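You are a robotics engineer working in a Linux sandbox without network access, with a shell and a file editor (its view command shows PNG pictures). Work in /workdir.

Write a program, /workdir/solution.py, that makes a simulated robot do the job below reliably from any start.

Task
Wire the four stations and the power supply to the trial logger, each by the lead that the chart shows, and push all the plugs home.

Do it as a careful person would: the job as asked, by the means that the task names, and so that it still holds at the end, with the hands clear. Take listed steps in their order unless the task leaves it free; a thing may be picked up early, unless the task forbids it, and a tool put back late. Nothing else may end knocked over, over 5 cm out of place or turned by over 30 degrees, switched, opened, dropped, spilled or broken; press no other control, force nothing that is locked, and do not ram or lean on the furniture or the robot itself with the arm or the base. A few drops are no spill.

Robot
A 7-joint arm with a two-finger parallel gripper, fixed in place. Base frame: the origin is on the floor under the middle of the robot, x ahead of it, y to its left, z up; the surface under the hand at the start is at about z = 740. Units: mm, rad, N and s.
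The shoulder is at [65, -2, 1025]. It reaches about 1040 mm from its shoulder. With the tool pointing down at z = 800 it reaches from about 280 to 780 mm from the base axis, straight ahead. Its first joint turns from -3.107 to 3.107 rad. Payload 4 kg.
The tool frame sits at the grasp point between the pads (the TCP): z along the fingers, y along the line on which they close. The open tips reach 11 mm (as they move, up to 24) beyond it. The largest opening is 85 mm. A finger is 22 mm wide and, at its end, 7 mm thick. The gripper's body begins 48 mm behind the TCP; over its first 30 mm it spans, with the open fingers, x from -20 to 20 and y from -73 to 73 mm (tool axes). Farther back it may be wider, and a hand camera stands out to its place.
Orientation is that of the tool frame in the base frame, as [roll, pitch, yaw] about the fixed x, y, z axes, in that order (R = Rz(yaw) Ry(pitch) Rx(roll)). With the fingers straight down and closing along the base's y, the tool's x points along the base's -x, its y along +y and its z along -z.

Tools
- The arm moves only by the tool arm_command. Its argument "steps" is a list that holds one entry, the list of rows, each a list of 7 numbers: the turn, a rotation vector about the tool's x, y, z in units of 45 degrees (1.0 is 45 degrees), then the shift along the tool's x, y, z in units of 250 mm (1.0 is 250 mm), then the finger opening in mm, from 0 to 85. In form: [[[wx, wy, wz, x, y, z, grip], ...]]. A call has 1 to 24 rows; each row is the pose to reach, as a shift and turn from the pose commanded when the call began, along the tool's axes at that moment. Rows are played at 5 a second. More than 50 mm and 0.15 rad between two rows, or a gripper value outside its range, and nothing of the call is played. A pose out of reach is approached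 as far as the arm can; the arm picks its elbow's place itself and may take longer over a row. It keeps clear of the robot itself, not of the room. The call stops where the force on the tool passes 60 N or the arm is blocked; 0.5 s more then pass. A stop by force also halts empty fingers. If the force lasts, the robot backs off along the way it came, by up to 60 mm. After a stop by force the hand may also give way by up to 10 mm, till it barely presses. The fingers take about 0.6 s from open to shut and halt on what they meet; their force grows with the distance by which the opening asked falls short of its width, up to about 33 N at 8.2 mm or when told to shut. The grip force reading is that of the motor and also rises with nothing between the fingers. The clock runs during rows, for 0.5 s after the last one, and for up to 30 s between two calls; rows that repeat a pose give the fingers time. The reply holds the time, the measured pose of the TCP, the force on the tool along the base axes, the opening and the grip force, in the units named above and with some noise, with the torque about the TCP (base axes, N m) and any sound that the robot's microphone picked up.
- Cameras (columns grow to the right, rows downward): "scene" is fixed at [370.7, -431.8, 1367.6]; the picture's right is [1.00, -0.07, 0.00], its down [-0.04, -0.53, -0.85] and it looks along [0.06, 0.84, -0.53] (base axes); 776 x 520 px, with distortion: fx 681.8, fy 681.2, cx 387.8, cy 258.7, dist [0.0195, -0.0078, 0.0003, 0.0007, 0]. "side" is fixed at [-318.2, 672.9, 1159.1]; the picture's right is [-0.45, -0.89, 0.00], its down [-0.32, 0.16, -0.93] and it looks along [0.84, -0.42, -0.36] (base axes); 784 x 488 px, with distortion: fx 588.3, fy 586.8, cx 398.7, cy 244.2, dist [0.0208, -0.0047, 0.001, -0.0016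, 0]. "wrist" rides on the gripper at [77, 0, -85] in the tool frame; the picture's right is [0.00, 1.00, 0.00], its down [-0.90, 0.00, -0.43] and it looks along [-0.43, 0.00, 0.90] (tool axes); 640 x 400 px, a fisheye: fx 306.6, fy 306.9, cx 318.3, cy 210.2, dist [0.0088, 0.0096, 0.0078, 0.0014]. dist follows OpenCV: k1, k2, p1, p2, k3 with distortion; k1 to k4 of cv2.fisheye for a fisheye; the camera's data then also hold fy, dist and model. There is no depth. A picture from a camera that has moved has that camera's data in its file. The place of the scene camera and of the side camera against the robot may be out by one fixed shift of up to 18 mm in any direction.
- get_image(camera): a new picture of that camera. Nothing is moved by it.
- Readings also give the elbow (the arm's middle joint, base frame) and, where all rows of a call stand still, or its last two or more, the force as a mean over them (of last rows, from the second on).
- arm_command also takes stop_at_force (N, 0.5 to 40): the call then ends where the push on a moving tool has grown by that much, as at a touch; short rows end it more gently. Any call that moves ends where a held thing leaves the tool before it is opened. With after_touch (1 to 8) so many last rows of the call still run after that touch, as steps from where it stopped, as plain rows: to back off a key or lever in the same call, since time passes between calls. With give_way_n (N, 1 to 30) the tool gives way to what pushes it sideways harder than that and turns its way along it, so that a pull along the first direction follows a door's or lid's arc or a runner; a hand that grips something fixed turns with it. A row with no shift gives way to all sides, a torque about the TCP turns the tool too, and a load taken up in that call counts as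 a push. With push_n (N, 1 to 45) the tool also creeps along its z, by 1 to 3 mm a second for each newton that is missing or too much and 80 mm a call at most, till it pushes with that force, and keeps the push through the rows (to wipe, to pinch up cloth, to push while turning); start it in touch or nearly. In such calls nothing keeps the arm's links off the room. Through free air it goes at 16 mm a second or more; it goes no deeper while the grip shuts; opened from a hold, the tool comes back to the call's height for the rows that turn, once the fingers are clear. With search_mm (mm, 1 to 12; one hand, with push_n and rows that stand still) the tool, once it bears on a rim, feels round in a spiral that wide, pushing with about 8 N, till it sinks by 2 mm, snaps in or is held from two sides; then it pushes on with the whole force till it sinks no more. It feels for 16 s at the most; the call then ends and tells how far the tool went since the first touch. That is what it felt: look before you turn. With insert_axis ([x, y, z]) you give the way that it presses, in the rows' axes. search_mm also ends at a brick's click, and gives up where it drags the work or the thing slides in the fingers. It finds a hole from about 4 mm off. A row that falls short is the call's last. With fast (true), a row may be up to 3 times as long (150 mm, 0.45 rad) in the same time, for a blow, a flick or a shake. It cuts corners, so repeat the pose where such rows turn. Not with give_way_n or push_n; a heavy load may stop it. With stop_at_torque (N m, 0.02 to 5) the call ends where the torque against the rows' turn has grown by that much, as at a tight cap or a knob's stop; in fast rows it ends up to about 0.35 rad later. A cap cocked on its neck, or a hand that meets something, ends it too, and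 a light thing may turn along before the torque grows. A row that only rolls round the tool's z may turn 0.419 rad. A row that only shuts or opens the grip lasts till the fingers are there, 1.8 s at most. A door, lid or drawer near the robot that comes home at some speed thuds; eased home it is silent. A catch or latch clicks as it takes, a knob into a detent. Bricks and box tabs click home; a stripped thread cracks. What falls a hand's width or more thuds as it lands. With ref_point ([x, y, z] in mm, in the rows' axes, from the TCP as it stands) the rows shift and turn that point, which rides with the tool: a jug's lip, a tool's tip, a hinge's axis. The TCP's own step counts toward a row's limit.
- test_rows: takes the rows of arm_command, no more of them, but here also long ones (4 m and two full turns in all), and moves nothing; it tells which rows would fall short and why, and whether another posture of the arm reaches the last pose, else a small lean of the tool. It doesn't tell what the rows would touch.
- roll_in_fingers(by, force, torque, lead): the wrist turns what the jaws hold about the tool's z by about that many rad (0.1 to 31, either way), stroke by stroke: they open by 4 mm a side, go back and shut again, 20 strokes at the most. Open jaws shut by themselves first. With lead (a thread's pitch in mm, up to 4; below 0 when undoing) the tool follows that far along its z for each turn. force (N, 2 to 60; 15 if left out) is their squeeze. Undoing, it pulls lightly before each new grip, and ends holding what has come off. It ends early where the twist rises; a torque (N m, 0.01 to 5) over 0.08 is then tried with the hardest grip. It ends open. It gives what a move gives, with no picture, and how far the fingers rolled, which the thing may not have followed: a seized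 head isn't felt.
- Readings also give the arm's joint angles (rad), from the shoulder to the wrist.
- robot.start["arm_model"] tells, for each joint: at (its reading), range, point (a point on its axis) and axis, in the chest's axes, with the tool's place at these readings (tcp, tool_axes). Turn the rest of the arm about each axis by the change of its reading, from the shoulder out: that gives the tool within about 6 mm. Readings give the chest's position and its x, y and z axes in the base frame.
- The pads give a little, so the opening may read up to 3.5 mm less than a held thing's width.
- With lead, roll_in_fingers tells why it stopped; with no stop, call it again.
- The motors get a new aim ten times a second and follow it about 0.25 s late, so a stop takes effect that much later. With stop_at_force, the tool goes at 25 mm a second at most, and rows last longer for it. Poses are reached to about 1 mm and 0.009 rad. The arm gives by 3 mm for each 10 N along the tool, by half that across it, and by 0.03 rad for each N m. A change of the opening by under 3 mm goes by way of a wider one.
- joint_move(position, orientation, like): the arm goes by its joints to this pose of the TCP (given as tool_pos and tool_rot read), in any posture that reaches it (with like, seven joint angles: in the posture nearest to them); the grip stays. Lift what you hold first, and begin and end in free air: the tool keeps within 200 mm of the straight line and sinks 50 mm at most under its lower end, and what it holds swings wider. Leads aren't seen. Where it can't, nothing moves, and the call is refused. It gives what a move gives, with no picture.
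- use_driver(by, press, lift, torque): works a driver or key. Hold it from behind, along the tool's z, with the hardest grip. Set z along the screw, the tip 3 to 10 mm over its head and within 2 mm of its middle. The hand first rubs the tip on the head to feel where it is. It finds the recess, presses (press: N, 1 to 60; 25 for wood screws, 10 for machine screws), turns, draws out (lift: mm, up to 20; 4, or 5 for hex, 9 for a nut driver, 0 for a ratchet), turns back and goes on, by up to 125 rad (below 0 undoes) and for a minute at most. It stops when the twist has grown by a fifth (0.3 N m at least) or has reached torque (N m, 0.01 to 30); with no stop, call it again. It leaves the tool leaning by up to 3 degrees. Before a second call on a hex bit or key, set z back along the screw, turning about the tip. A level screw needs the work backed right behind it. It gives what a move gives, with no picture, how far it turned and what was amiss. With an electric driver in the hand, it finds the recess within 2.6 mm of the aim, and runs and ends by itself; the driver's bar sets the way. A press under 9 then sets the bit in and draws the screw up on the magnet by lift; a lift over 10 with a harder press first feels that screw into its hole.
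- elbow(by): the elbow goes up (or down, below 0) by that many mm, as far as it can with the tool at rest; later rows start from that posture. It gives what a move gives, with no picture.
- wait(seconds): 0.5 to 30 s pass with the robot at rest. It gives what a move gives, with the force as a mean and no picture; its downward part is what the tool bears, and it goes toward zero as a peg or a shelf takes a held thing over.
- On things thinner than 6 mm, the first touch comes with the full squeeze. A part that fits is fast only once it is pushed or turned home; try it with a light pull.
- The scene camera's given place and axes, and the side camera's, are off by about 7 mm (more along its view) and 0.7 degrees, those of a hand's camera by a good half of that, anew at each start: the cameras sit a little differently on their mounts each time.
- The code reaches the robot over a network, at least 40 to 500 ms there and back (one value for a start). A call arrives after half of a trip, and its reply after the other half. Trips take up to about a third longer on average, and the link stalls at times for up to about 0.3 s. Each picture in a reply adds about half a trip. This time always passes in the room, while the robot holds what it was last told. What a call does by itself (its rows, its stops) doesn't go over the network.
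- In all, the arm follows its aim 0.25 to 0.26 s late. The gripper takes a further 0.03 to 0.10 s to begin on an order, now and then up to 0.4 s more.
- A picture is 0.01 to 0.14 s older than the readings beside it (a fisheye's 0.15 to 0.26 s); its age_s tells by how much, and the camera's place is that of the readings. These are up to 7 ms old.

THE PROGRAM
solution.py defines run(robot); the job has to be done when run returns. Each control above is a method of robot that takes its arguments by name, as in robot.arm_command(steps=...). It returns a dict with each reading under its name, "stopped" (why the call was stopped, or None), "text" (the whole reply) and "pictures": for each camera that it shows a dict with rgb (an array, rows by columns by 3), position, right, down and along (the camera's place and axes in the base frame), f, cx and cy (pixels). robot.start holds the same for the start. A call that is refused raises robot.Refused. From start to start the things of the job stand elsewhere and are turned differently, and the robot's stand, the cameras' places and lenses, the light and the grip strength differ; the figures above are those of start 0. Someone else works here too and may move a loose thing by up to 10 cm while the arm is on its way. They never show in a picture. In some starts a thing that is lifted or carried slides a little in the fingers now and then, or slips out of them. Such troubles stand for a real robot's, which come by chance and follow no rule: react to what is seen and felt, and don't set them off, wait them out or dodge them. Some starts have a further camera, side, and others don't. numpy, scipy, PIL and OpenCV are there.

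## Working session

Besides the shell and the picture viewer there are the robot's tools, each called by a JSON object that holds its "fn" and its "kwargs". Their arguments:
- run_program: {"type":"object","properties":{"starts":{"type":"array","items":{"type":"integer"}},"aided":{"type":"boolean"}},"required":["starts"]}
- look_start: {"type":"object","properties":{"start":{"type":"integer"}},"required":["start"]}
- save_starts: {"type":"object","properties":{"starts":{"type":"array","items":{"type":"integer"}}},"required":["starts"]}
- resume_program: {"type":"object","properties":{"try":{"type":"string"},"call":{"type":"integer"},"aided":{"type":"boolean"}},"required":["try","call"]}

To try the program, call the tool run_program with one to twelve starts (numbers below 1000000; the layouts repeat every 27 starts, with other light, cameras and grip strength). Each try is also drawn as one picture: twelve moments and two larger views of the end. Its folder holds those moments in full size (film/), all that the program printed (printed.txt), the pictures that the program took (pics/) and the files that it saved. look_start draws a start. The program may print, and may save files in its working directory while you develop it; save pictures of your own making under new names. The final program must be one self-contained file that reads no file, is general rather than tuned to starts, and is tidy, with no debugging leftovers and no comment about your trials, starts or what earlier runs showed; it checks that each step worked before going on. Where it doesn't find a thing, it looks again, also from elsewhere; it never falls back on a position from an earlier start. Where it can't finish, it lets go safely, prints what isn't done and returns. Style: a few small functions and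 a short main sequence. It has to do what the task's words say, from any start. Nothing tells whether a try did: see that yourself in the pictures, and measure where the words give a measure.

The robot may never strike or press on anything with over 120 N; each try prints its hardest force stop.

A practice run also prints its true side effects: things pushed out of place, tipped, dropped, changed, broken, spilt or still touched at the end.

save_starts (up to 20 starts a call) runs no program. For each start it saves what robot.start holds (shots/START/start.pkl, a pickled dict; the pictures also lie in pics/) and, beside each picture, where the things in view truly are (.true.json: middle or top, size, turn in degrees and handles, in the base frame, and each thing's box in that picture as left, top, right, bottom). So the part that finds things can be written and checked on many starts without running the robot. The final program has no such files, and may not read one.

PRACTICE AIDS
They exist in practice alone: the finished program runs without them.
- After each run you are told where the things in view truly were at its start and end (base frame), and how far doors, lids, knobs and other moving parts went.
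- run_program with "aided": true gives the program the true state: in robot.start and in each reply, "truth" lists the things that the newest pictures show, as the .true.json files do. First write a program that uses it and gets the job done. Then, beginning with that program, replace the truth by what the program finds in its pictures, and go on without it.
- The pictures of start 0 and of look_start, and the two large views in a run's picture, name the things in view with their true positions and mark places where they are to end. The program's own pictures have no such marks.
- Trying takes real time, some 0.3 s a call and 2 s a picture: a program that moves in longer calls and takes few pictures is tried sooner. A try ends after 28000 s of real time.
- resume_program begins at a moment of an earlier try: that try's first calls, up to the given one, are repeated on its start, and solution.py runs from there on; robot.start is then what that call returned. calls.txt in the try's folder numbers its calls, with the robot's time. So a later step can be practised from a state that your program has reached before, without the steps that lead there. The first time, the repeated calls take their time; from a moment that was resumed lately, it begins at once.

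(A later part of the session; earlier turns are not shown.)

View /workdir/view/a.png

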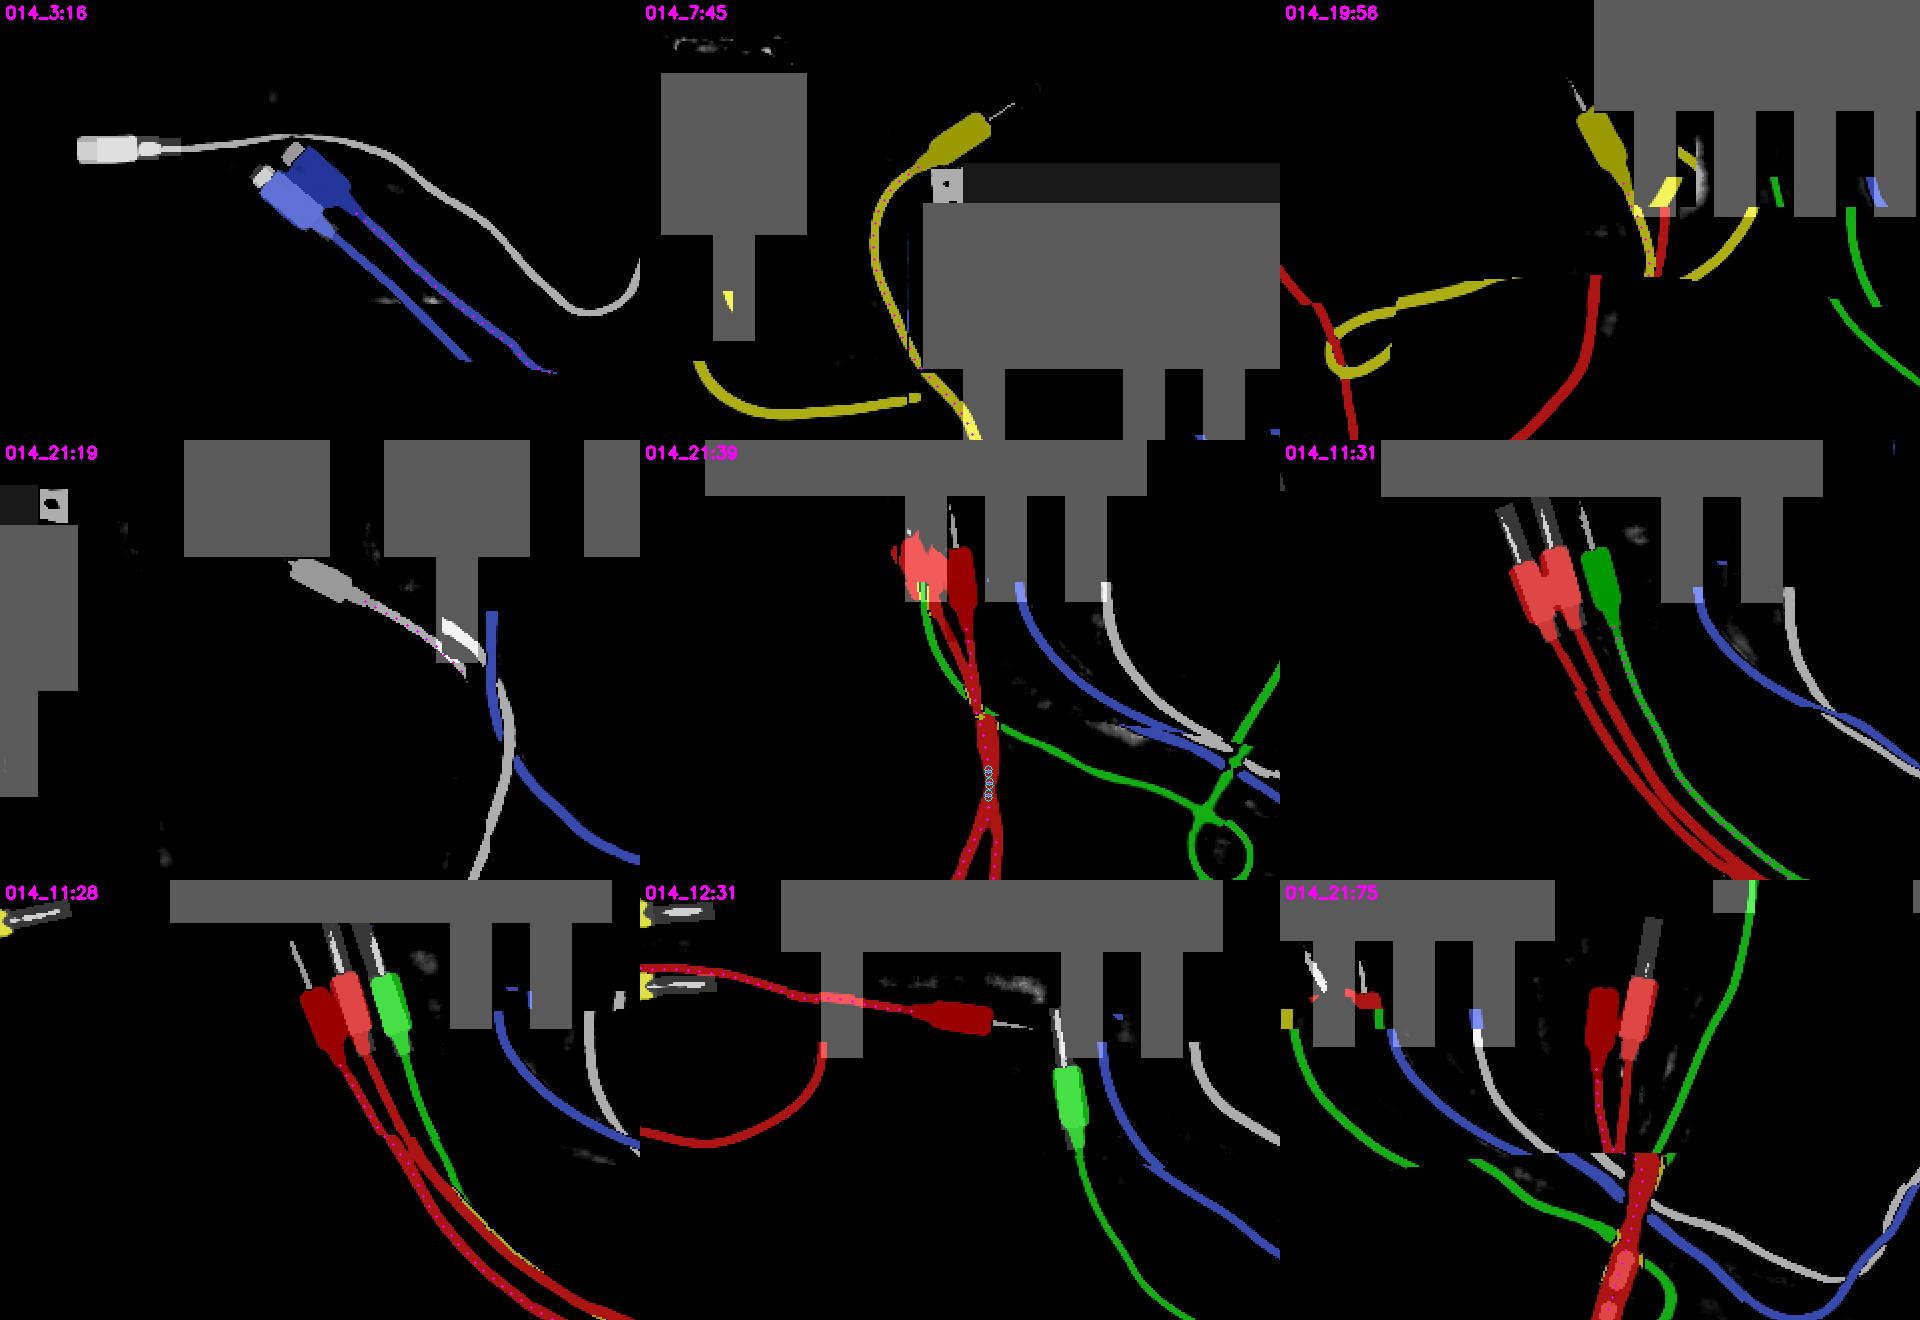

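```bash
cd /workdir && wc -l src/*.py dbg.py && cat src/a_base.py
```

```text
  247 src/a_base.py
  137 src/b_survey.py
  119 src/c_vision.py
  210 src/d_bench.py
  243 src/e_work.py
   71 dbg.py
 1027 total
"""Wire the four stations and the power supply to the trial logger.

The hand camera finds the logger, is calibrated on its sockets and then finds the stations.
Each plug is located in two pictures, picked up, carried to its socket and felt home.
Lengths are in mm and angles in degrees. Once the logger is found, places are in the bench
frame: x along the logger's face to the right, y into that face, z up from the table.
"""
import contextlib
import functools
import itertools
import time
from collections import namedtuple

import cv2
import numpy as np
from scipy.ndimage import map_coordinates
from scipy.optimize import least_squares, minimize
from scipy.spatial.transform import Rotation

Kind = namedtuple("Kind", "width height pin round")
Plug = namedtuple("Plug", "colour pos heading score")
Socket = namedtuple("Socket", "name colour pos")
Grip = namedtuple("Grip", "pos angles width offset cost")   # offset: the plug in the tool frame

JACK, USB, BARREL = Kind(14, 14, 30, True), Kind(17, 12, 9, False), Kind(14, 14, 10, True)
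# The chart's columns from left to right: lead, its plugs, station, logger socket.
CHART = [("red", JACK, "TOUCH", "CH 1"), ("yellow", JACK, "ROTARY", "CH 2"),
         ("green", JACK, "FORCE", "CH 3"), ("blue", USB, "READER", "DATA"),
         ("white", BARREL, "POWER", "DC IN")]
KINDS = {colour: kind for colour, kind, _, _ in CHART}
HUES = {"red": 0, "yellow": 50, "green": 128, "blue": 219}
ORDER = ["white", "blue", "green", "red", "yellow"]     # keeps wired cables off the loose plugs
BODY, CABLE = 30, 4                 # a plug body's length and a cable's thickness
LEAD, SLACK = 600, 430              # a lead's length, and the span that leaves it slack
PUSH = 20                           # N, twice what a socket's detent needs
SOCKET_Z, SOCKET_PITCH = 40, 40
LOGGER, FLANGE = (215, 78, 69), (176, 98, 2)    # width, depth, height of the logger and its foot
STATION = [(34, 0, 70), (28, 8, 112), (12, 24, 152)]    # tiers: half width, set back, height
CHART_FOOT = 220                    # the chart leans back from about here
MAP_CORNER, MAP_SIZE = np.array([-580, -260]), (1160, 600)

TIP = 23.8                          # the nearly shut fingers end this far beyond the TCP
# A finger and its links along the tool's z: z, thickness, half width.
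FINGER = np.array([(-85, 52, 14), (-72, 52, 14), (-50, 44, 14), (-32, 37, 14), (-20, 28, 14),
                   (-8, 16, 13), (14, 14, 12), (18, 12, 12), (19.5, 7, 11), (TIP, 7, 11)])
HAND_BLOCKS = [((-20, -20, -30), (20, 20, -15)), ((-20, -30, -100), (20, 30, -45)),
               ((30, -13, -119), (99, 13, -84)), ((-53, -15, -122), (-32, 15, -85)),
               ((-40, -40, -125), (40, 40, -100)), ((-48, -48, -165), (80, 48, -140))]
PLAY = 7                            # how much wider than a thing the fingers open for it
UPPER_ARM, FOREARM, HAND = 421, 314, 310
REACH = 724                         # shoulder to wrist, with the elbow still a little bent
OVER_CABLES = 105                   # TCP height at which the fingers pass over every cable
HUB = np.array([0, -100, 270])      # free air in front of the logger
ROUNDS = 45                         # the most plugs that are taken up before giving in
INWARD = 90                         # heading of a plug that points into a socket
X, Y, Z = np.eye(3)


class Trouble(Exception):
    """A step did not work."""


# ---------------------------------------------------------------- geometry

def wrap(angle):
    return (angle + 180) % 360 - 180


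def turned(heading, pitch=0, roll=0):
    """Axes of a thing whose x points along the heading, raised by pitch."""
    return Rotation.from_euler("ZXY", [heading, -roll, -pitch], degrees=True).as_matrix()


def way(heading):
    angle = np.radians(heading)
    return np.stack([np.cos(angle), np.sin(angle), 0 * angle], -1)


def hand_axes(angles):
    """Tool axes for (heading, tilt, roll): the camera trails, the fingers lean forward by tilt."""
    return turned(*angles) * [-1, 1, -1]


def corners(low, high):
    return np.array(list(itertools.product(*zip(low, high))), float)


def grid(low, high, spacing):
    """Points that fill a box, at most spacing apart."""
    lines = [np.linspace(a, b, int(np.ceil((b - a) / spacing)) + 1) for a, b in zip(low, high)]
    return np.array(list(itertools.product(*lines)))


# ---------------------------------------------------------------- camera

class Shot:
    """A picture of the hand camera, placed in the working frame."""

    def __init__(self, data, origin, frame):
        self.data, self.rgb = data, data["rgb"]
        self.given_pos = (np.asarray(data["position"]) - origin) @ frame
        self.given_axes = np.array([data["right"], data["down"], data["along"]]) @ frame
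        self.remount(np.zeros(6))

    def remount(self, mount):
        """Correct the camera's given place by a shift and a turn in its own axes."""
        self.pos = self.given_pos + mount[:3] @ self.given_axes
        self.axes = Rotation.from_rotvec(mount[3:], degrees=True).as_matrix().T @ self.given_axes
        return self

    def project(self, points):
        x, y, z = np.moveaxis((points - self.pos) @ self.axes.T, -1, 0)
        r, d = np.hypot(x, y) + 1e-9, self.data
        theta = np.arctan2(r, z)
        scale = theta * np.polyval([*d["dist"][::-1], 1], theta ** 2) / r
        return np.stack([d["f"] * x * scale + d["cx"], d["fy"] * y * scale + d["cy"]], -1)

    def flatten(self, corner, across, down, size):
        """The picture as it falls on a plane, and the picture's pixel behind each of its own."""
        col, row = np.meshgrid(np.arange(size[0]), np.arange(size[1]))
        pixels = self.project(corner + col[..., None] * across + row[..., None] * down)
        pixels = pixels.astype(np.float32)
        return cv2.remap(self.rgb.astype(np.float32), pixels, None, cv2.INTER_LINEAR), pixels

    def cast(self, points, z):
        """Where points appear on the level plane at height z."""
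        rays = points - self.pos
        return self.pos + rays * ((z - self.pos[2]) / np.minimum(rays[..., 2:], -1))


# ---------------------------------------------------------------- arm

class Arm:
    """Motion and readings in the working frame. The elbow is kept out to the right."""

    def __init__(self, robot):
        self.robot, self.reading = robot, robot.start
        self.origin, self.frame = 740 * Z, np.eye(3)
        self.base_shoulder = np.add(robot.start["chest position"], robot.start["arm_model"]["point"][1])
        self.mount, self.grip, self.heard = np.zeros(6), 85.0, ""

    def reframe(self, origin, heading):
        """Move the working frame to origin, with its y along heading."""
        self.origin = self.origin + self.frame @ origin
        self.frame = self.frame @ turned(heading - INWARD)

    @property
    def base(self):
        return -self.origin @ self.frame

    @property
    def pos(self):
        return (np.array(self.reading["tool_pos"]) - self.origin) @ self.frame

    @property
    def axes(self):
        return self.frame.T @ Rotation.from_euler("xyz", self.reading["tool_rot"]).as_matrix()

    @property
    def angles(self):
        heading, roll, tilt = Rotation.from_matrix(self.axes * [-1, 1, -1]).as_euler("ZXY", degrees=True)
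        return np.array([heading, -tilt, -roll])

    @property
    def gap(self):
        return self.reading["finger_gap"]

    @property
    def flipped(self):
        return self.reading["joint angles"][5] < 0

    def span(self, pos, angles):
        """From the shoulder to the wrist at this tool pose, along the base's axes."""
        return self.origin + self.frame @ (pos - HAND * hand_axes(angles)[:, 2]) - self.base_shoulder

    def posture(self, pos, angles, flipped):
        """Joint angles, roughly, for this tool pose with the elbow level."""
        axes, span = self.frame @ hand_axes(angles), self.span(pos, angles)
        span *= min(1, REACH / np.linalg.norm(span))
        length = np.linalg.norm(span)
        along = (length ** 2 + UPPER_ARM ** 2 - FOREARM ** 2) / (2 * length)
        right = np.cross(span, Z) / np.hypot(*span[:2])
        upper = span * along / length + right * np.sqrt(UPPER_ARM ** 2 - along ** 2)
        fore = (span - upper) / FOREARM
        x, y, z = fore @ axes
        side = -1 if flipped else 1
        return np.array([np.arctan2(upper[1], upper[0]), 1.5, -1.6, np.arccos(fore @ upper / UPPER_ARM),
                         1.6 * side, np.arccos(z) * side, np.arctan2(y * side, x * side)])

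    def reaches(self, pos, angles, flipped):
        """Whether the arm gets to this pose, and to above it."""
        above = np.r_[pos[:2], max(pos[2], OVER_CABLES + 20)]
        if not 300 < np.linalg.norm(self.span(above, angles)) < REACH:
            return False
        joints = self.posture(pos, angles, flipped)
        return abs(joints[5]) < 2.0 and abs(joints[6]) < 2.9

    def repose(self, pos, angles, flipped):
        """Go by the joints to a pose in free air, with the wrist the given way round."""
        orientation = Rotation.from_matrix(self.frame @ hand_axes(angles)).as_euler("xyz")
        self.reading = self.robot.joint_move(position=(self.origin + self.frame @ pos).tolist(),
                                             orientation=orientation.tolist(),
                                             like=self.posture(pos, angles, flipped).tolist())

    def play(self, poses, **options):
        """One call through these (place, axes); True unless it was stopped."""
        pos, axes = self.pos, self.axes
        rows = [[*Rotation.from_matrix(axes.T @ a).as_rotvec(degrees=True) / 45,
                 *(p - pos) @ axes / 250, self.grip] for p, a in poses]
        self.reading = self.robot.arm_command(steps=[np.array(rows).tolist()], **options)
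        self.heard += str(self.reading.get("heard", ""))
        return not self.reading["stopped"]

    def unwound(self, pos, angles):
        """The angles, with the heading reached by the turn that the last joint has room for."""
        turn = wrap(angles[0] - self.angles[0])
        needed = np.degrees(self.posture(pos, angles, self.flipped)[6] - self.reading["joint angles"][6])
        turn += 360 * round((needed - turn) / 360)
        return np.array([self.angles[0] + turn, *angles[1:]])

    def move(self, pos, angles=None, step=40, **options):
        """Go in a straight line, step mm a row at most; True if it got there."""
        pos0, angles0 = self.pos, self.angles
        turn = np.zeros(3) if angles is None else self.unwound(pos, angles) - angles0
        count = int(max(np.linalg.norm(pos - pos0) / step, np.linalg.norm(turn) / 7.5)) + 1
        for shares in np.array_split(np.arange(1, count + 1) / count, count // 22 + 1):
            poses = [(pos0 + s * (pos - pos0), hand_axes(angles0 + s * turn)) for s in shares]
            if not self.play(poses, **options) or np.linalg.norm(self.pos - poses[-1][0]) > 9:
                return False
        return True

    def settle(self, pos, angles):
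        """Take out what a longer move has left of its error."""
        for _ in range(2):
            if np.linalg.norm(self.pos - pos) > 0.8 or np.abs(wrap(self.angles - angles)).max() > 0.4:
                self.move(pos, angles)

    def set_grip(self, opening):
        self.grip = float(opening)
        self.play([(self.pos, self.axes)] * 3)

    def shoot(self):
        time.sleep(0.7)     # the picture is older than the readings, so the arm must have settled
        picture = self.robot.get_image(camera="wrist")["pictures"]["wrist"]
        return Shot(picture, self.origin, self.frame).remount(self.mount)
```

```bash
cd /workdir && cat src/b_survey.py src/c_vision.py
```

```text
# ---------------------------------------------------------------- logger, stations and sockets

def spot_logger(shot, base):
    """(score, middle of the front's foot, inward heading) of the best logger-sized blue patch."""
    corner, step = np.r_[shot.pos[:2] - 600, LOGGER[2]], 4
    flat, _ = shot.flatten(corner, step * X, step * Y, (300, 300))
    blueness = np.log((flat[..., 2] + 4) / (flat[..., 0] + 4))
    blue = np.float32(blueness - np.median(blueness[flat.max(2) > 0]) > 0.35)
    grid = np.dstack(np.meshgrid(*[np.arange(-36, 37) * step] * 2))
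    found = []
    for heading in range(-90, 90, 3):
        depth, width = np.moveaxis(np.abs(grid @ turned(heading)[:2, :2]), -1, 0)
        beyond = np.maximum(depth - LOGGER[1] / 2, width - LOGGER[0] / 2)
        top, rim = beyond < 0, (beyond >= 0) & (beyond < 18)
        _, score, _, at = cv2.minMaxLoc(cv2.filter2D(blue, -1, top / top.sum() - rim / rim.sum()))
        middle = np.r_[corner[:2] + step * np.array(at), 0]
        heading += 180 * (turned(heading)[:, 0] @ (middle - base) < 0)
        found.append((score, middle - turned(heading)[:, 0] * LOGGER[1] / 2, heading))
    return max(found, key=lambda f: f[0])


def find_logger(arm):
    """Put the working frame roughly at the logger, looking round for it if need be."""
    found = [spot_logger(Shot(arm.robot.start["pictures"]["wrist"], arm.origin, arm.frame), arm.base)]
    for azimuth in (35, 10, 60, -15):
        if max(f[0] for f in found) > 0.72:
            break
        arm.repose(turned(azimuth) @ [440, 0, 330], (azimuth, 10, 0), True)
        found.append(spot_logger(arm.shoot(), arm.base))
    score, origin, heading = max(found, key=lambda f: f[0])
    if score < 0.55:
        raise Trouble("the logger was not found")
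    arm.reframe(origin, heading)
    arm.repose(HUB, (INWARD, 25, 0), True)
    score, origin, heading = spot_logger(arm.shoot(), arm.base)
    if score > 0.65:
        arm.reframe(origin, heading)


def find_holes(shot, left, right, depth):
    """Socket openings on the upright plane y = depth as (place, is a slot), from left to right."""
    corner, step = np.array([left, depth, SOCKET_Z + 30]), 0.5
    flat, _ = shot.flatten(corner, step * X, -step * Z, (int((right - left) / step), 120))
    grey = cv2.GaussianBlur(flat.mean(2), (0, 0), 1)
    ring = cv2.ellipse(np.zeros((31, 47), np.uint8), (23, 15), (22, 14), 0, 0, 360, 1)
    panel, hole = cv2.erode(grey, ring), cv2.dilate(grey, np.ones((5, 5)))
    contrast = (panel - hole) / (panel + 20)
    holes = []
    while contrast.max() > 0.15:
        row, col = np.unravel_index(contrast.argmax(), contrast.shape)
        contrast[:, max(col - 40, 0):col + 40] = 0
        dark = np.uint8(grey < (panel[row, col] + hole[row, col]) / 2)
        _, labels, stats, centres = cv2.connectedComponentsWithStats(dark)
        (width, height, area), centre = stats[labels[row, col], 2:] * step, centres[labels[row, col]]
        if 4.5 < width < 18 and 4 < height < 11 and area * step > 0.6 * width * height:
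            holes.append((corner + step * (centre[0] * X - centre[1] * Z), width > 11))
    return sorted(holes, key=lambda h: h[0][0])


def face(arm, place, angles, distance):
    """Take a picture with the fingers pointing at a place from this far off."""
    if not arm.move(place - hand_axes(angles) @ [10, 0, distance], angles):
        raise Trouble("the hand was stopped on its way")
    return arm.shoot()


def number_holes(holes):
    """{column of the chart: place} for the holes that stand in one row with the logger's slot."""
    first = [kind for _, kind, _, _ in CHART].index(USB)
    rows = [{}]
    for anchor in (place for place, slot in holes if slot):
        rows.append({})
        for place, slot in holes:
            steps = (place - anchor) / SOCKET_PITCH
            column = first + round(steps[0])
            if 0 <= column < len(CHART) and slot == (column == first) \
                    and abs(steps[0] - round(steps[0])) < 0.2 and abs(steps[2]) < 0.15:
                rows[-1][column] = place
    return max(rows, key=len)


def calibrate(arm):
    """Fit the camera's mount and the logger's place to its sockets, seen from many sides."""
    row = np.outer(np.arange(-2, 3) * SOCKET_PITCH, X)
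    seen = []
    views = [(0, 38, 0), (32, 22, 0), (10, 18, -25), (0, 3, 0), (-10, 18, 25), (-32, 22, 0),
             (20, 32, 12), (-20, 32, -12), (18, 10, 10), (-18, 10, -10)]
    for turn, tilt, roll in views:
        shot = face(arm, SOCKET_Z * Z, (INWARD + turn, tilt, roll), 95)
        holes = number_holes(find_holes(shot, -125, 125, 0))
        if len(holes) >= 3:
            seen.append((shot, list(holes), shot.project(np.array(list(holes.values())))))
        if len(seen) == 6:
            break
    if len(seen) < 4:
        raise Trouble("the logger's sockets were not found")

    def misses(guess):
        sockets = row @ turned(guess[9]).T + guess[6:9] + SOCKET_Z * Z
        errors = [shot.remount(guess[:6]).project(sockets[columns]) - pixels for shot, columns, pixels in seen]
        return np.r_[np.ravel(np.vstack(errors)), guess[:6] * [.03, .03, .02, .4, .4, .4]]

    fit = least_squares(misses, np.zeros(10), loss="soft_l1", f_scale=0.4)
    if np.median(np.abs(fit.fun)) > 0.8:
        raise Trouble("the views of the logger's sockets do not agree")
    arm.mount = fit.x[:6]
    arm.reframe(fit.x[6:9], INWARD + fit.x[9])
    return list(row + SOCKET_Z * Z)


def find_edge(arm):
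    """How far in front of the logger the table ends: where the brightness steps down most."""
    arm.move(np.array([0, -110, 220]), (INWARD, 0, 0))
    flat, _ = arm.shoot().flatten(np.array([-200, -250, 0]), X, Y, (400, 130))
    profile = np.median(flat.mean(2), axis=1)
    return int(np.argmax(np.abs(profile[4:] - profile[:-4]))) + 2 - 250


def find_stations(arm):
    """The stations' sockets from left to right, looked for on both sides of the logger."""
    slots = [not kind.round for _, kind, _, _ in CHART]
    found = []
    for across in (300, -255, 380, 220, -190, -320):
        place = np.array([across, LOGGER[1] * 0.8, SOCKET_Z])
        arm.move(np.r_[arm.pos[0], -60, 160])
        shot = face(arm, place, (INWARD, 35, 15 * (across > 0)), 115)
        for hole, slot in find_holes(shot, across - 140, across + 140, place[1]):
            socket = shot.cast(hole, SOCKET_Z)
            new = all(abs(socket[0] - other[0]) > 25 for other, _ in found)
            if new and abs(socket[0]) > LOGGER[0] / 2 + 25 and abs(hole[2] - SOCKET_Z) < 15:
                found.append((socket, slot))
        found.sort(key=lambda f: f[0][0])
        if [slot for _, slot in found] == slots:
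            return [socket for socket, _ in found]
    raise Trouble("the stations' sockets were not found")


# ---------------------------------------------------------------- leads

class View:
    """A picture flattened onto the level plane at height z and sorted into the leads' colours."""

    def __init__(self, shot, bench, z):
        self.shot, self.z = shot, z
        rgb, pixels = shot.flatten(np.r_[MAP_CORNER, z], X, Y, MAP_SIZE)
        hidden = np.uint8((np.abs(pixels - [320, 200]) > [305, 197]).any(2))
        seated = [np.add(s.pos, [(-10, -44, -9), (10, 0, 9)]) for s in bench.filled if z < SOCKET_Z]
        for box in bench.boxes + seated:
            outline = shot.cast(corners(*box), z)[:, :2] - MAP_CORNER
            cv2.fillConvexPoly(hidden, cv2.convexHull(np.int32(outline.clip(-9999, 9999))), 1)
        self.seen = cv2.dilate(hidden, np.ones((5, 5))) == 0
        self.spots = np.moveaxis(np.indices(hidden.shape)[::-1], 0, -1) + MAP_CORNER
        self.near = self.seen & (np.linalg.norm(self.spots - shot.pos[:2], axis=2) < 1.2 * shot.pos[2])
        edge = shot.cast(np.array([0, bench.edge + 4, 0]), z)[1]
        on_table = self.seen & (self.spots[..., 1] > edge) & (self.spots[..., 1] < CHART_FOOT)
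        rgb /= np.median(rgb[on_table & (np.linalg.norm(pixels - [320, 100], axis=2) < 170)], axis=0)
        hue, saturation, value = cv2.split(cv2.cvtColor(rgb, cv2.COLOR_RGB2HSV))
        grey, plain = rgb.mean(2), self.seen & (saturation < 0.2)
        level = np.ones_like(grey)      # the table's own brightness, place by place
        for low, high, size in ((0.55, 1.8, 71), (0.8, 1.12, 41), (0.85, 1.08, 31)):
            table = np.float32(on_table & plain & (grey > low * level) & (grey < high * level))
            level = (cv2.blur(grey * table, (size, size)) + 0.02 * level) / (cv2.blur(table, (size, size)) + 0.02)
        self.masks = {"white": np.clip((grey / level - 1.06) / 0.1, 0, 1) * plain}
        for colour, own_hue in HUES.items():
            vivid = saturation * (self.seen & (value > 0.25 * level) & (np.abs(wrap(hue - own_hue)) < 24))
            peak = cv2.dilate(cv2.blur(vivid, (5, 5)), np.ones((13, 13))).clip(0.42, 0.75)
            self.masks[colour] = np.clip((vivid / peak - 0.48) / 0.22, 0, 1)

    def match(self, colour, x, y, heading):
        """How well a plug at this place covers its colour, and no more than that: 1 at best."""
        kind, axes = KINDS[colour], way(np.array([heading, heading + 90]))[:, :2]
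        points, weights = outline_weights(kind)
        slant = np.abs(axes @ ([x, y] - self.shot.pos[:2])) / self.shot.pos[2]
        stretch = 1 + 0.7 * slant * kind.height / [BODY, kind.width]    # its sides show too
        return read(self.masks[colour], points * stretch @ axes + [x, y]) @ weights

    def fit(self, colour, pos):
        """The best-matching plug near a place."""
        starts = [np.r_[pos[:2] + shift * way(heading)[:2], heading]
                  for heading in range(0, 360, 15) for shift in (-7, 0, 7)]
        start = max(starts, key=lambda s: self.match(colour, *s))
        fits = [minimize(lambda s: -self.match(colour, *s), s, method="Nelder-Mead", options={
            "initial_simplex": s + np.vstack([np.zeros(3), np.diag([3, 3, 8])]), "xatol": 0.1})
                for s in (start, start + [0, 0, 180])]
        best = min(fits, key=lambda f: f.fun)
        pos, heading = np.r_[best.x[:2], self.z], wrap(best.x[2])
        runs_on = read(self.masks[colour], pos + np.outer(np.arange(29, 45), way(heading))).mean()
        return Plug(colour, self.shot.cast(pos, KINDS[colour].height / 2), heading, -best.fun - 0.3 * runs_on)

    def plugs(self, colour):
        """Everything of this colour that looks like a plug."""
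        blobs, found = cv2.GaussianBlur(self.masks[colour], (0, 0), 4) * self.near, []
        blobs[self.spots[..., 1] > CHART_FOOT - 55 * (colour in ("white", "blue"))] = 0    # the chart's colours
        for _ in range(25):
            _, strength, _, at = cv2.minMaxLoc(blobs)
            if strength < 0.58:
                break
            cv2.circle(blobs, at, 14, 0, -1)
            found.append(self.fit(colour, MAP_CORNER + at))
        return [plug for plug in found if plug.score > 0.42]

    def standing_out(self, socket):
        """How far the socket's plug is from home, by its rear end; infinite if there is none."""
        patch = socket.pos + grid((-14, -70, 0), (14, -16, 0), 0.5)
        widths = read(self.masks[socket.colour], patch).reshape(57, -1).sum(0) / 2
        wide = np.convolve(widths > (widths.max() + 9) / 2, np.ones(9), "valid") == 9
        return 70 - np.argmax(wide) / 2 - BODY if widths.max() > 11 and wide.any() else np.inf


def read(image, points, order=1):
    """The values of a map of the table at these places."""
    col, row = np.moveaxis(points[..., :2] - MAP_CORNER, -1, 0)
    return map_coordinates(image, [row, col], order=order, mode="nearest")


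@functools.cache
def outline_weights(kind):
    """Points in and round a plug seen from above, and what its colour counts at each."""
    points = grid((-35.5, -11.5), (19.5, 11.5), 1)
    along, across = points[:, 0], np.abs(points[:, 1])
    beyond = np.maximum(np.abs(along) - BODY / 2, across - kind.width / 2)
    tail = (along < -BODY / 2) & (across < np.interp(along, [-26, -24, -15], [2, 3, 4.5]))
    inside = (beyond < 0) | tail
    around = ~inside & (beyond < 4.5)
    ends = around & (across < kind.width / 2)
    ahead = ends & (along > 0) & ((across > 3) | (kind is JACK))
    zones = [(1, inside), (-0.55, around & ~ends), (-0.3, ahead), (-0.3, ends & (along < 0))]
    weights = sum(weight * zone / zone.sum() for weight, zone in zones)
    return points[weights != 0], weights[weights != 0]


def trace(mask, plug):
    """Points 6 mm apart along the cable that leaves a plug."""
    heading, turns = plug.heading + 180, np.arange(-30, 31, 5)
    path = [np.r_[plug.pos[:2], CABLE / 2] + 25 * way(heading)]
    while len(path) < 50:
        rays = way(heading + turns)[:, None] * np.arange(3, 22, 2)[:, None]
        support = read(mask, path[-1] + rays).mean(1) - 0.003 * np.abs(turns)
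        if support.max() < 0.2:
            break
        heading += np.average(turns, weights=np.maximum(support - 0.8 * support.max(), 0))
        path.append(path[-1] + 6 * way(heading))
        across = path[-1] + np.outer(np.arange(-3, 4), way(heading + 90))
        path[-1] = np.average(across, axis=0, weights=read(mask, across) + 0.1)


def distinct(plugs):
    """The best match of each group that lies on one spot, the best first."""
    kept = []
    for plug in sorted(plugs, key=lambda p: -p.score):
        if all(np.linalg.norm(plug.pos - other.pos) > 13 for other in kept):
            kept.append(plug)
    return kept
```

```bash
cd /workdir && cat src/d_bench.py
```

```text
# ---------------------------------------------------------------- what is known of the bench

class Bench:
    """The sockets, what sits in them, the loose plugs, and the height of all that on the table."""

    def __init__(self, logger_places, station_places, edge):
        self.edge = edge
        self.sockets = [Socket(name, colour, tuple(place))
                        for (colour, _, *names), *places in zip(CHART, station_places, logger_places)
                        for name, place in zip(names, places)]
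        self.boxes = [[(-width / 2, 0, 0), (width / 2, depth, top)] for width, depth, top in (LOGGER, FLANGE)]
        for x, y, _ in station_places:
            self.boxes += [[(x - half, y + front, 0), (x + half, y + 76, top)] for half, front, top in STATION]
        self.boxes += [[(-330, CHART_FOOT + 0.4 * z, 0), (330, 450, z + 20)] for z in range(0, 260, 20)]
        self.filled, self.loose, self.tried = set(), [], []
        self.cables = {colour: np.zeros(MAP_SIZE[::-1], np.float32) for colour in KINDS}
        self.map_heights()

    def free(self, colour=None):
        return [s for s in self.sockets if s not in self.filled and colour in (None, s.colour)]

    def tries(self, plug, within=20):
        """How often a plug of this lead has been tried here since one was last wired."""
        return sum(p.colour == plug.colour and np.linalg.norm(p.pos - plug.pos) < within for p in self.tried)

    def note_cables(self, view):
        for colour, mask in view.masks.items():
            self.cables[colour][view.near] = mask[view.near]

    def map_heights(self, without=None):
        """Draw the height map anew, leaving out one loose plug."""
        masks = {colour: np.uint8(mask > 0.7) for colour, mask in self.cables.items()}
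        if without is not None:
            kind = KINDS[without.colour]
            stamp(masks[without.colour], without.pos, without.heading, (-30, -kind.width / 2 - 3), (19, kind.width / 2 + 3), 0)
            stamp(masks["white"], without.pos, without.heading, (15, -kind.width / 2), (19 + kind.pin, kind.width / 2), 0)
        covered = np.max(list(masks.values()), axis=0)
        bodies = cv2.dilate(cv2.erode(covered, disc(6)), disc(3))
        heights = np.float32(np.maximum(CABLE * covered, JACK.height * bodies))
        for plug in self.loose:
            kind = KINDS[plug.colour]
            if plug is not without:
                stamp(heights, plug.pos, plug.heading, (-26, -4), (BODY / 2 + kind.pin, 4), 11)
                stamp(heights, plug.pos, plug.heading, (-15, 1.5 - kind.width / 2), (15, kind.width / 2 - 1.5), kind.height)
        for socket in self.filled:
            stamp(heights, socket.pos, INWARD, (-55, -10), (0, 10), SOCKET_Z + 9)
        for low, high in sorted(self.boxes, key=lambda box: box[1][2]):
            stamp(heights, np.zeros(2), 0, np.subtract(low[:2], 2), np.add(high[:2], 2), high[2] + 3)
        self.heights = heights

    def clear(self, points):
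        return bool((points[..., 2] > read(self.heights, points, order=0)).all())

    def fits(self, pos, angles, opening):
        """Whether the hand has room at this pose."""
        return self.clear(pos + hand_points(opening) @ hand_axes(angles).T)


def disc(radius):
    return cv2.getStructuringElement(cv2.MORPH_ELLIPSE, (2 * radius + 1, 2 * radius + 1))


def stamp(image, pos, heading, low, high, value):
    """Fill a rectangle, given along and across a heading from pos, in a map of the table."""
    outline = corners(low, high)[[0, 1, 3, 2]] @ turned(heading)[:2, :2].T + pos[:2] - MAP_CORNER
    cv2.fillConvexPoly(image, np.int32(outline.round()), float(value))


@functools.cache
def hand_points(opening):
    """Points all over the hand, in the tool frame."""
    parts = [grid(low, high, 11) for low, high in HAND_BLOCKS]
    for z in np.r_[TIP, 21, 18.5:-86:-5]:
        thickness, half = (np.interp(z, FINGER[:, 0], FINGER[:, i]) for i in (1, 2))
        finger = grid((-half, opening / 2, z), (half, opening / 2 + thickness, z), 4 if z > 5 else 12)
        parts += [finger, finger * [1, -1, 1]]
    return np.vstack(parts)


# ---------------------------------------------------------------- planning

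def wrists(arm):
    return arm.flipped, not arm.flipped


def grips(bench, point, heading, width, tilts, rolls, shifts, lifts):
    """The grips with room for the hand on a thing that lies at point, the best first."""
    opening = width + PLAY
    tips = corners((-11, -opening / 2 - 7, TIP), (11, opening / 2 + 7, TIP))
    choices = sorted((abs(tilt - 15) / 40 + abs(roll) / 30 + abs(shift + 2) / 20 + lift / 15, tilt, roll, shift, lift)
                     for tilt, roll, shift, lift in itertools.product(tilts, rolls, shifts, lifts))
    for cost, tilt, roll, shift, lift in choices:
        angles = np.array([heading, tilt, roll], float)
        axes = hand_axes(angles)
        depth = TIP + (0.8 + lift - point[2] - (tips @ axes[2]).min()) / axes[2, 2]
        pos = point + shift * way(heading) + (depth - TIP) * axes[:, 2]
        if depth > -1.3 and bench.fits(pos, angles, opening):
            yield Grip(pos, angles, width, (point - pos) @ axes, cost)


def body_grips(bench, plug):
    kind = KINDS[plug.colour]
    others = np.any([mask > 0.7 for colour, mask in bench.cables.items() if colour != plug.colour], axis=0)

    def uncovered(shift):
        patch = grid((shift - 11, -3, 0), (min(shift + 11, 11), 3, 0), 1) @ turned(plug.heading).T
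        return read(others, plug.pos + patch, order=0).mean() < 0.06

    return grips(bench, plug.pos, plug.heading, kind.width, tilts=(15, 8, 22, 29, 2),
                 rolls=(0, 7, -7, 13, -13), shifts=list(filter(uncovered, (-2, -8))), lifts=(0, CABLE))


def cable_grips(bench, plug, first):
    """(grip, the plug as it would lie with its cable straight) along the cable behind a plug."""
    cable = trace(bench.cables[plug.colour], plug)
    for k in range(first, len(cable) - 2):
        along = cable[k - 2] - cable[k + 2]
        heading = np.degrees(np.arctan2(along[1], along[0]))
        straight = plug._replace(pos=np.r_[cable[k][:2], plug.pos[2]] + (25 + 6 * k) * way(heading), heading=heading)
        for turn in (0, 180) if cable[k][1] > bench.edge + 8 else ():
            for grip in grips(bench, cable[k], heading + turn, CABLE + 5, (2,), (0,), (0,), (0,)):
                yield grip._replace(offset=(straight.pos - grip.pos) @ hand_axes(grip.angles)), straight


def seat(socket, grip, angles):
    """Where the TCP is when the plug in this grip is home in the socket."""
    return socket.pos - (BODY / 2 + 0.8) * Y - hand_axes(angles) @ grip.offset


def seat_angles(arm, bench, grip, socket, flipped):
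    """The hand's angles for pushing the plug in this grip home; None if none will do."""
    for roll in (0, 10, 18, 25, 32, -10, -18) if KINDS[socket.colour].round else (0,):
        angles = (INWARD, grip.angles[1], roll)
        pos = seat(socket, grip, angles)
        if arm.reaches(pos, angles, flipped) and bench.fits(pos, angles, grip.width + PLAY):
            return angles
    return None


def plan_transfer(arm, bench, plug, socket):
    """(grip, wrist, angles at the socket) for taking a plug straight there; None if that can't be done."""
    for grip in body_grips(bench, plug):
        for flipped in wrists(arm):
            angles = arm.reaches(grip.pos, grip.angles, flipped) and seat_angles(arm, bench, grip, socket, flipped)
            if angles:
                return grip, flipped, angles
    return None


def crowding(bench, plug, socket):
    """How much wiring this plug to this socket would get in the way of the other loose plugs."""
    others = [p for p in bench.loose if p is not plug]
    cost = 3 * sum(abs(p.pos[0] - socket.pos[0]) < 45 and -85 < p.pos[1] - socket.pos[1] < 0 for p in others)
    for twin in (p for p in others if p.colour == plug.colour):
        on_the_left = (plug.pos - twin.pos) @ way(plug.heading + 90) > 0
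        cost += 0.4 * (on_the_left != (socket == min(bench.free(plug.colour), key=lambda s: s.pos[0])))
        swept_off = twin.pos[1] < min(plug.pos[1], bench.edge + 70) and np.linalg.norm(socket.pos - plug.pos) > 250
        cost += 6 * swept_off
    for wired in (s for s in bench.filled if s.colour == plug.colour):
        ends = np.array([wired.pos, socket.pos]) - 85 * Y
        sag = np.sqrt(max((LEAD / 2 - 75) ** 2 - np.sum((ends[0] - ends[1]) ** 2) / 4, 0))
        cable = np.linspace(ends, ends.mean(0) - sag * Y, 30).reshape(-1, 3)
        cost += 4 * sum(np.linalg.norm((cable - p.pos)[:, :2], axis=1).min() < 35 for p in others)
    return cost


def choose(arm, bench):
    """The loose plug and the socket to deal with next."""
    options = []
    for plug in bench.loose:
        bench.map_heights(without=plug)
        for socket in bench.free(plug.colour):
            plan = plan_transfer(arm, bench, plug, socket)
            cost = (plan[0].cost if plan else 1.6) + crowding(bench, plug, socket) + 20 * max(0.58 - plug.score, 0)
            cost += 2 * ORDER.index(plug.colour) + 3 * len(bench.free(plug.colour)) - 0.2 * (socket.pos[1] > 0)
            options.append((cost + bench.tries(plug) + bench.tries(plug, np.inf), plug, socket))
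    return min(options, key=lambda option: option[0])[1:]


def awkwardness(arm, bench, colour, pos, heading):
    """How badly a plug would lie here for being wired; infinite if it could not be."""
    angles = (heading, 15, 0)
    hand = pos - (TIP - 3) * hand_axes(angles)[:, 2]
    anchored = all(np.linalg.norm(s.pos - pos) < SLACK for s in bench.filled if s.colour == colour)
    if not (anchored and any(arm.reaches(hand, angles, flipped) for flipped in wrists(arm))
            and bench.fits(hand + CABLE * Z, angles, KINDS[colour].width + PLAY + 10)):
        return np.inf
    under = read(bench.heights, pos + grid((-30, -30, 0), (24, 30, 0), 3) @ turned(heading).T, order=0)
    pin = read(bench.heights, pos + np.outer(np.arange(15, 60, 3), way(heading)), order=0)
    return 250 * np.minimum(under, 20).mean() + 20 * pin.max() + 3 * max(bench.edge + 100 - pos[1], 0)


def plan_put_down(arm, bench, plug, grip, flipped):
    """The hand's pose for laying the held plug down on a free spot nearby; None if there is none."""
    spots = grid((-380, bench.edge + 55, plug.pos[2]), (380, 10, plug.pos[2]), 20)
    options = sorted((np.linalg.norm(spot - plug.pos) + 1.5 * abs(turn) + abs(wrap(plug.heading + turn - INWARD)) / 2,
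                      turn, tuple(spot)) for turn in range(-60, 61, 30) for spot in spots)
    best = (np.inf, None)
    for cost, turn, spot in options:
        if cost > best[0]:
            break
        angles = (grip.angles[0] + turn, grip.angles[1], 0)
        pos = spot - hand_axes(angles) @ grip.offset
        if pos[1] > bench.edge + 15 and arm.reaches(pos, angles, flipped) \
                and bench.fits(pos + CABLE * Z, angles, grip.width + PLAY):
            cost += awkwardness(arm, bench, plug.colour, np.array(spot), plug.heading + turn)
            best = min(best, (cost, (pos, angles)), key=lambda option: option[0])
    return best[1]
```

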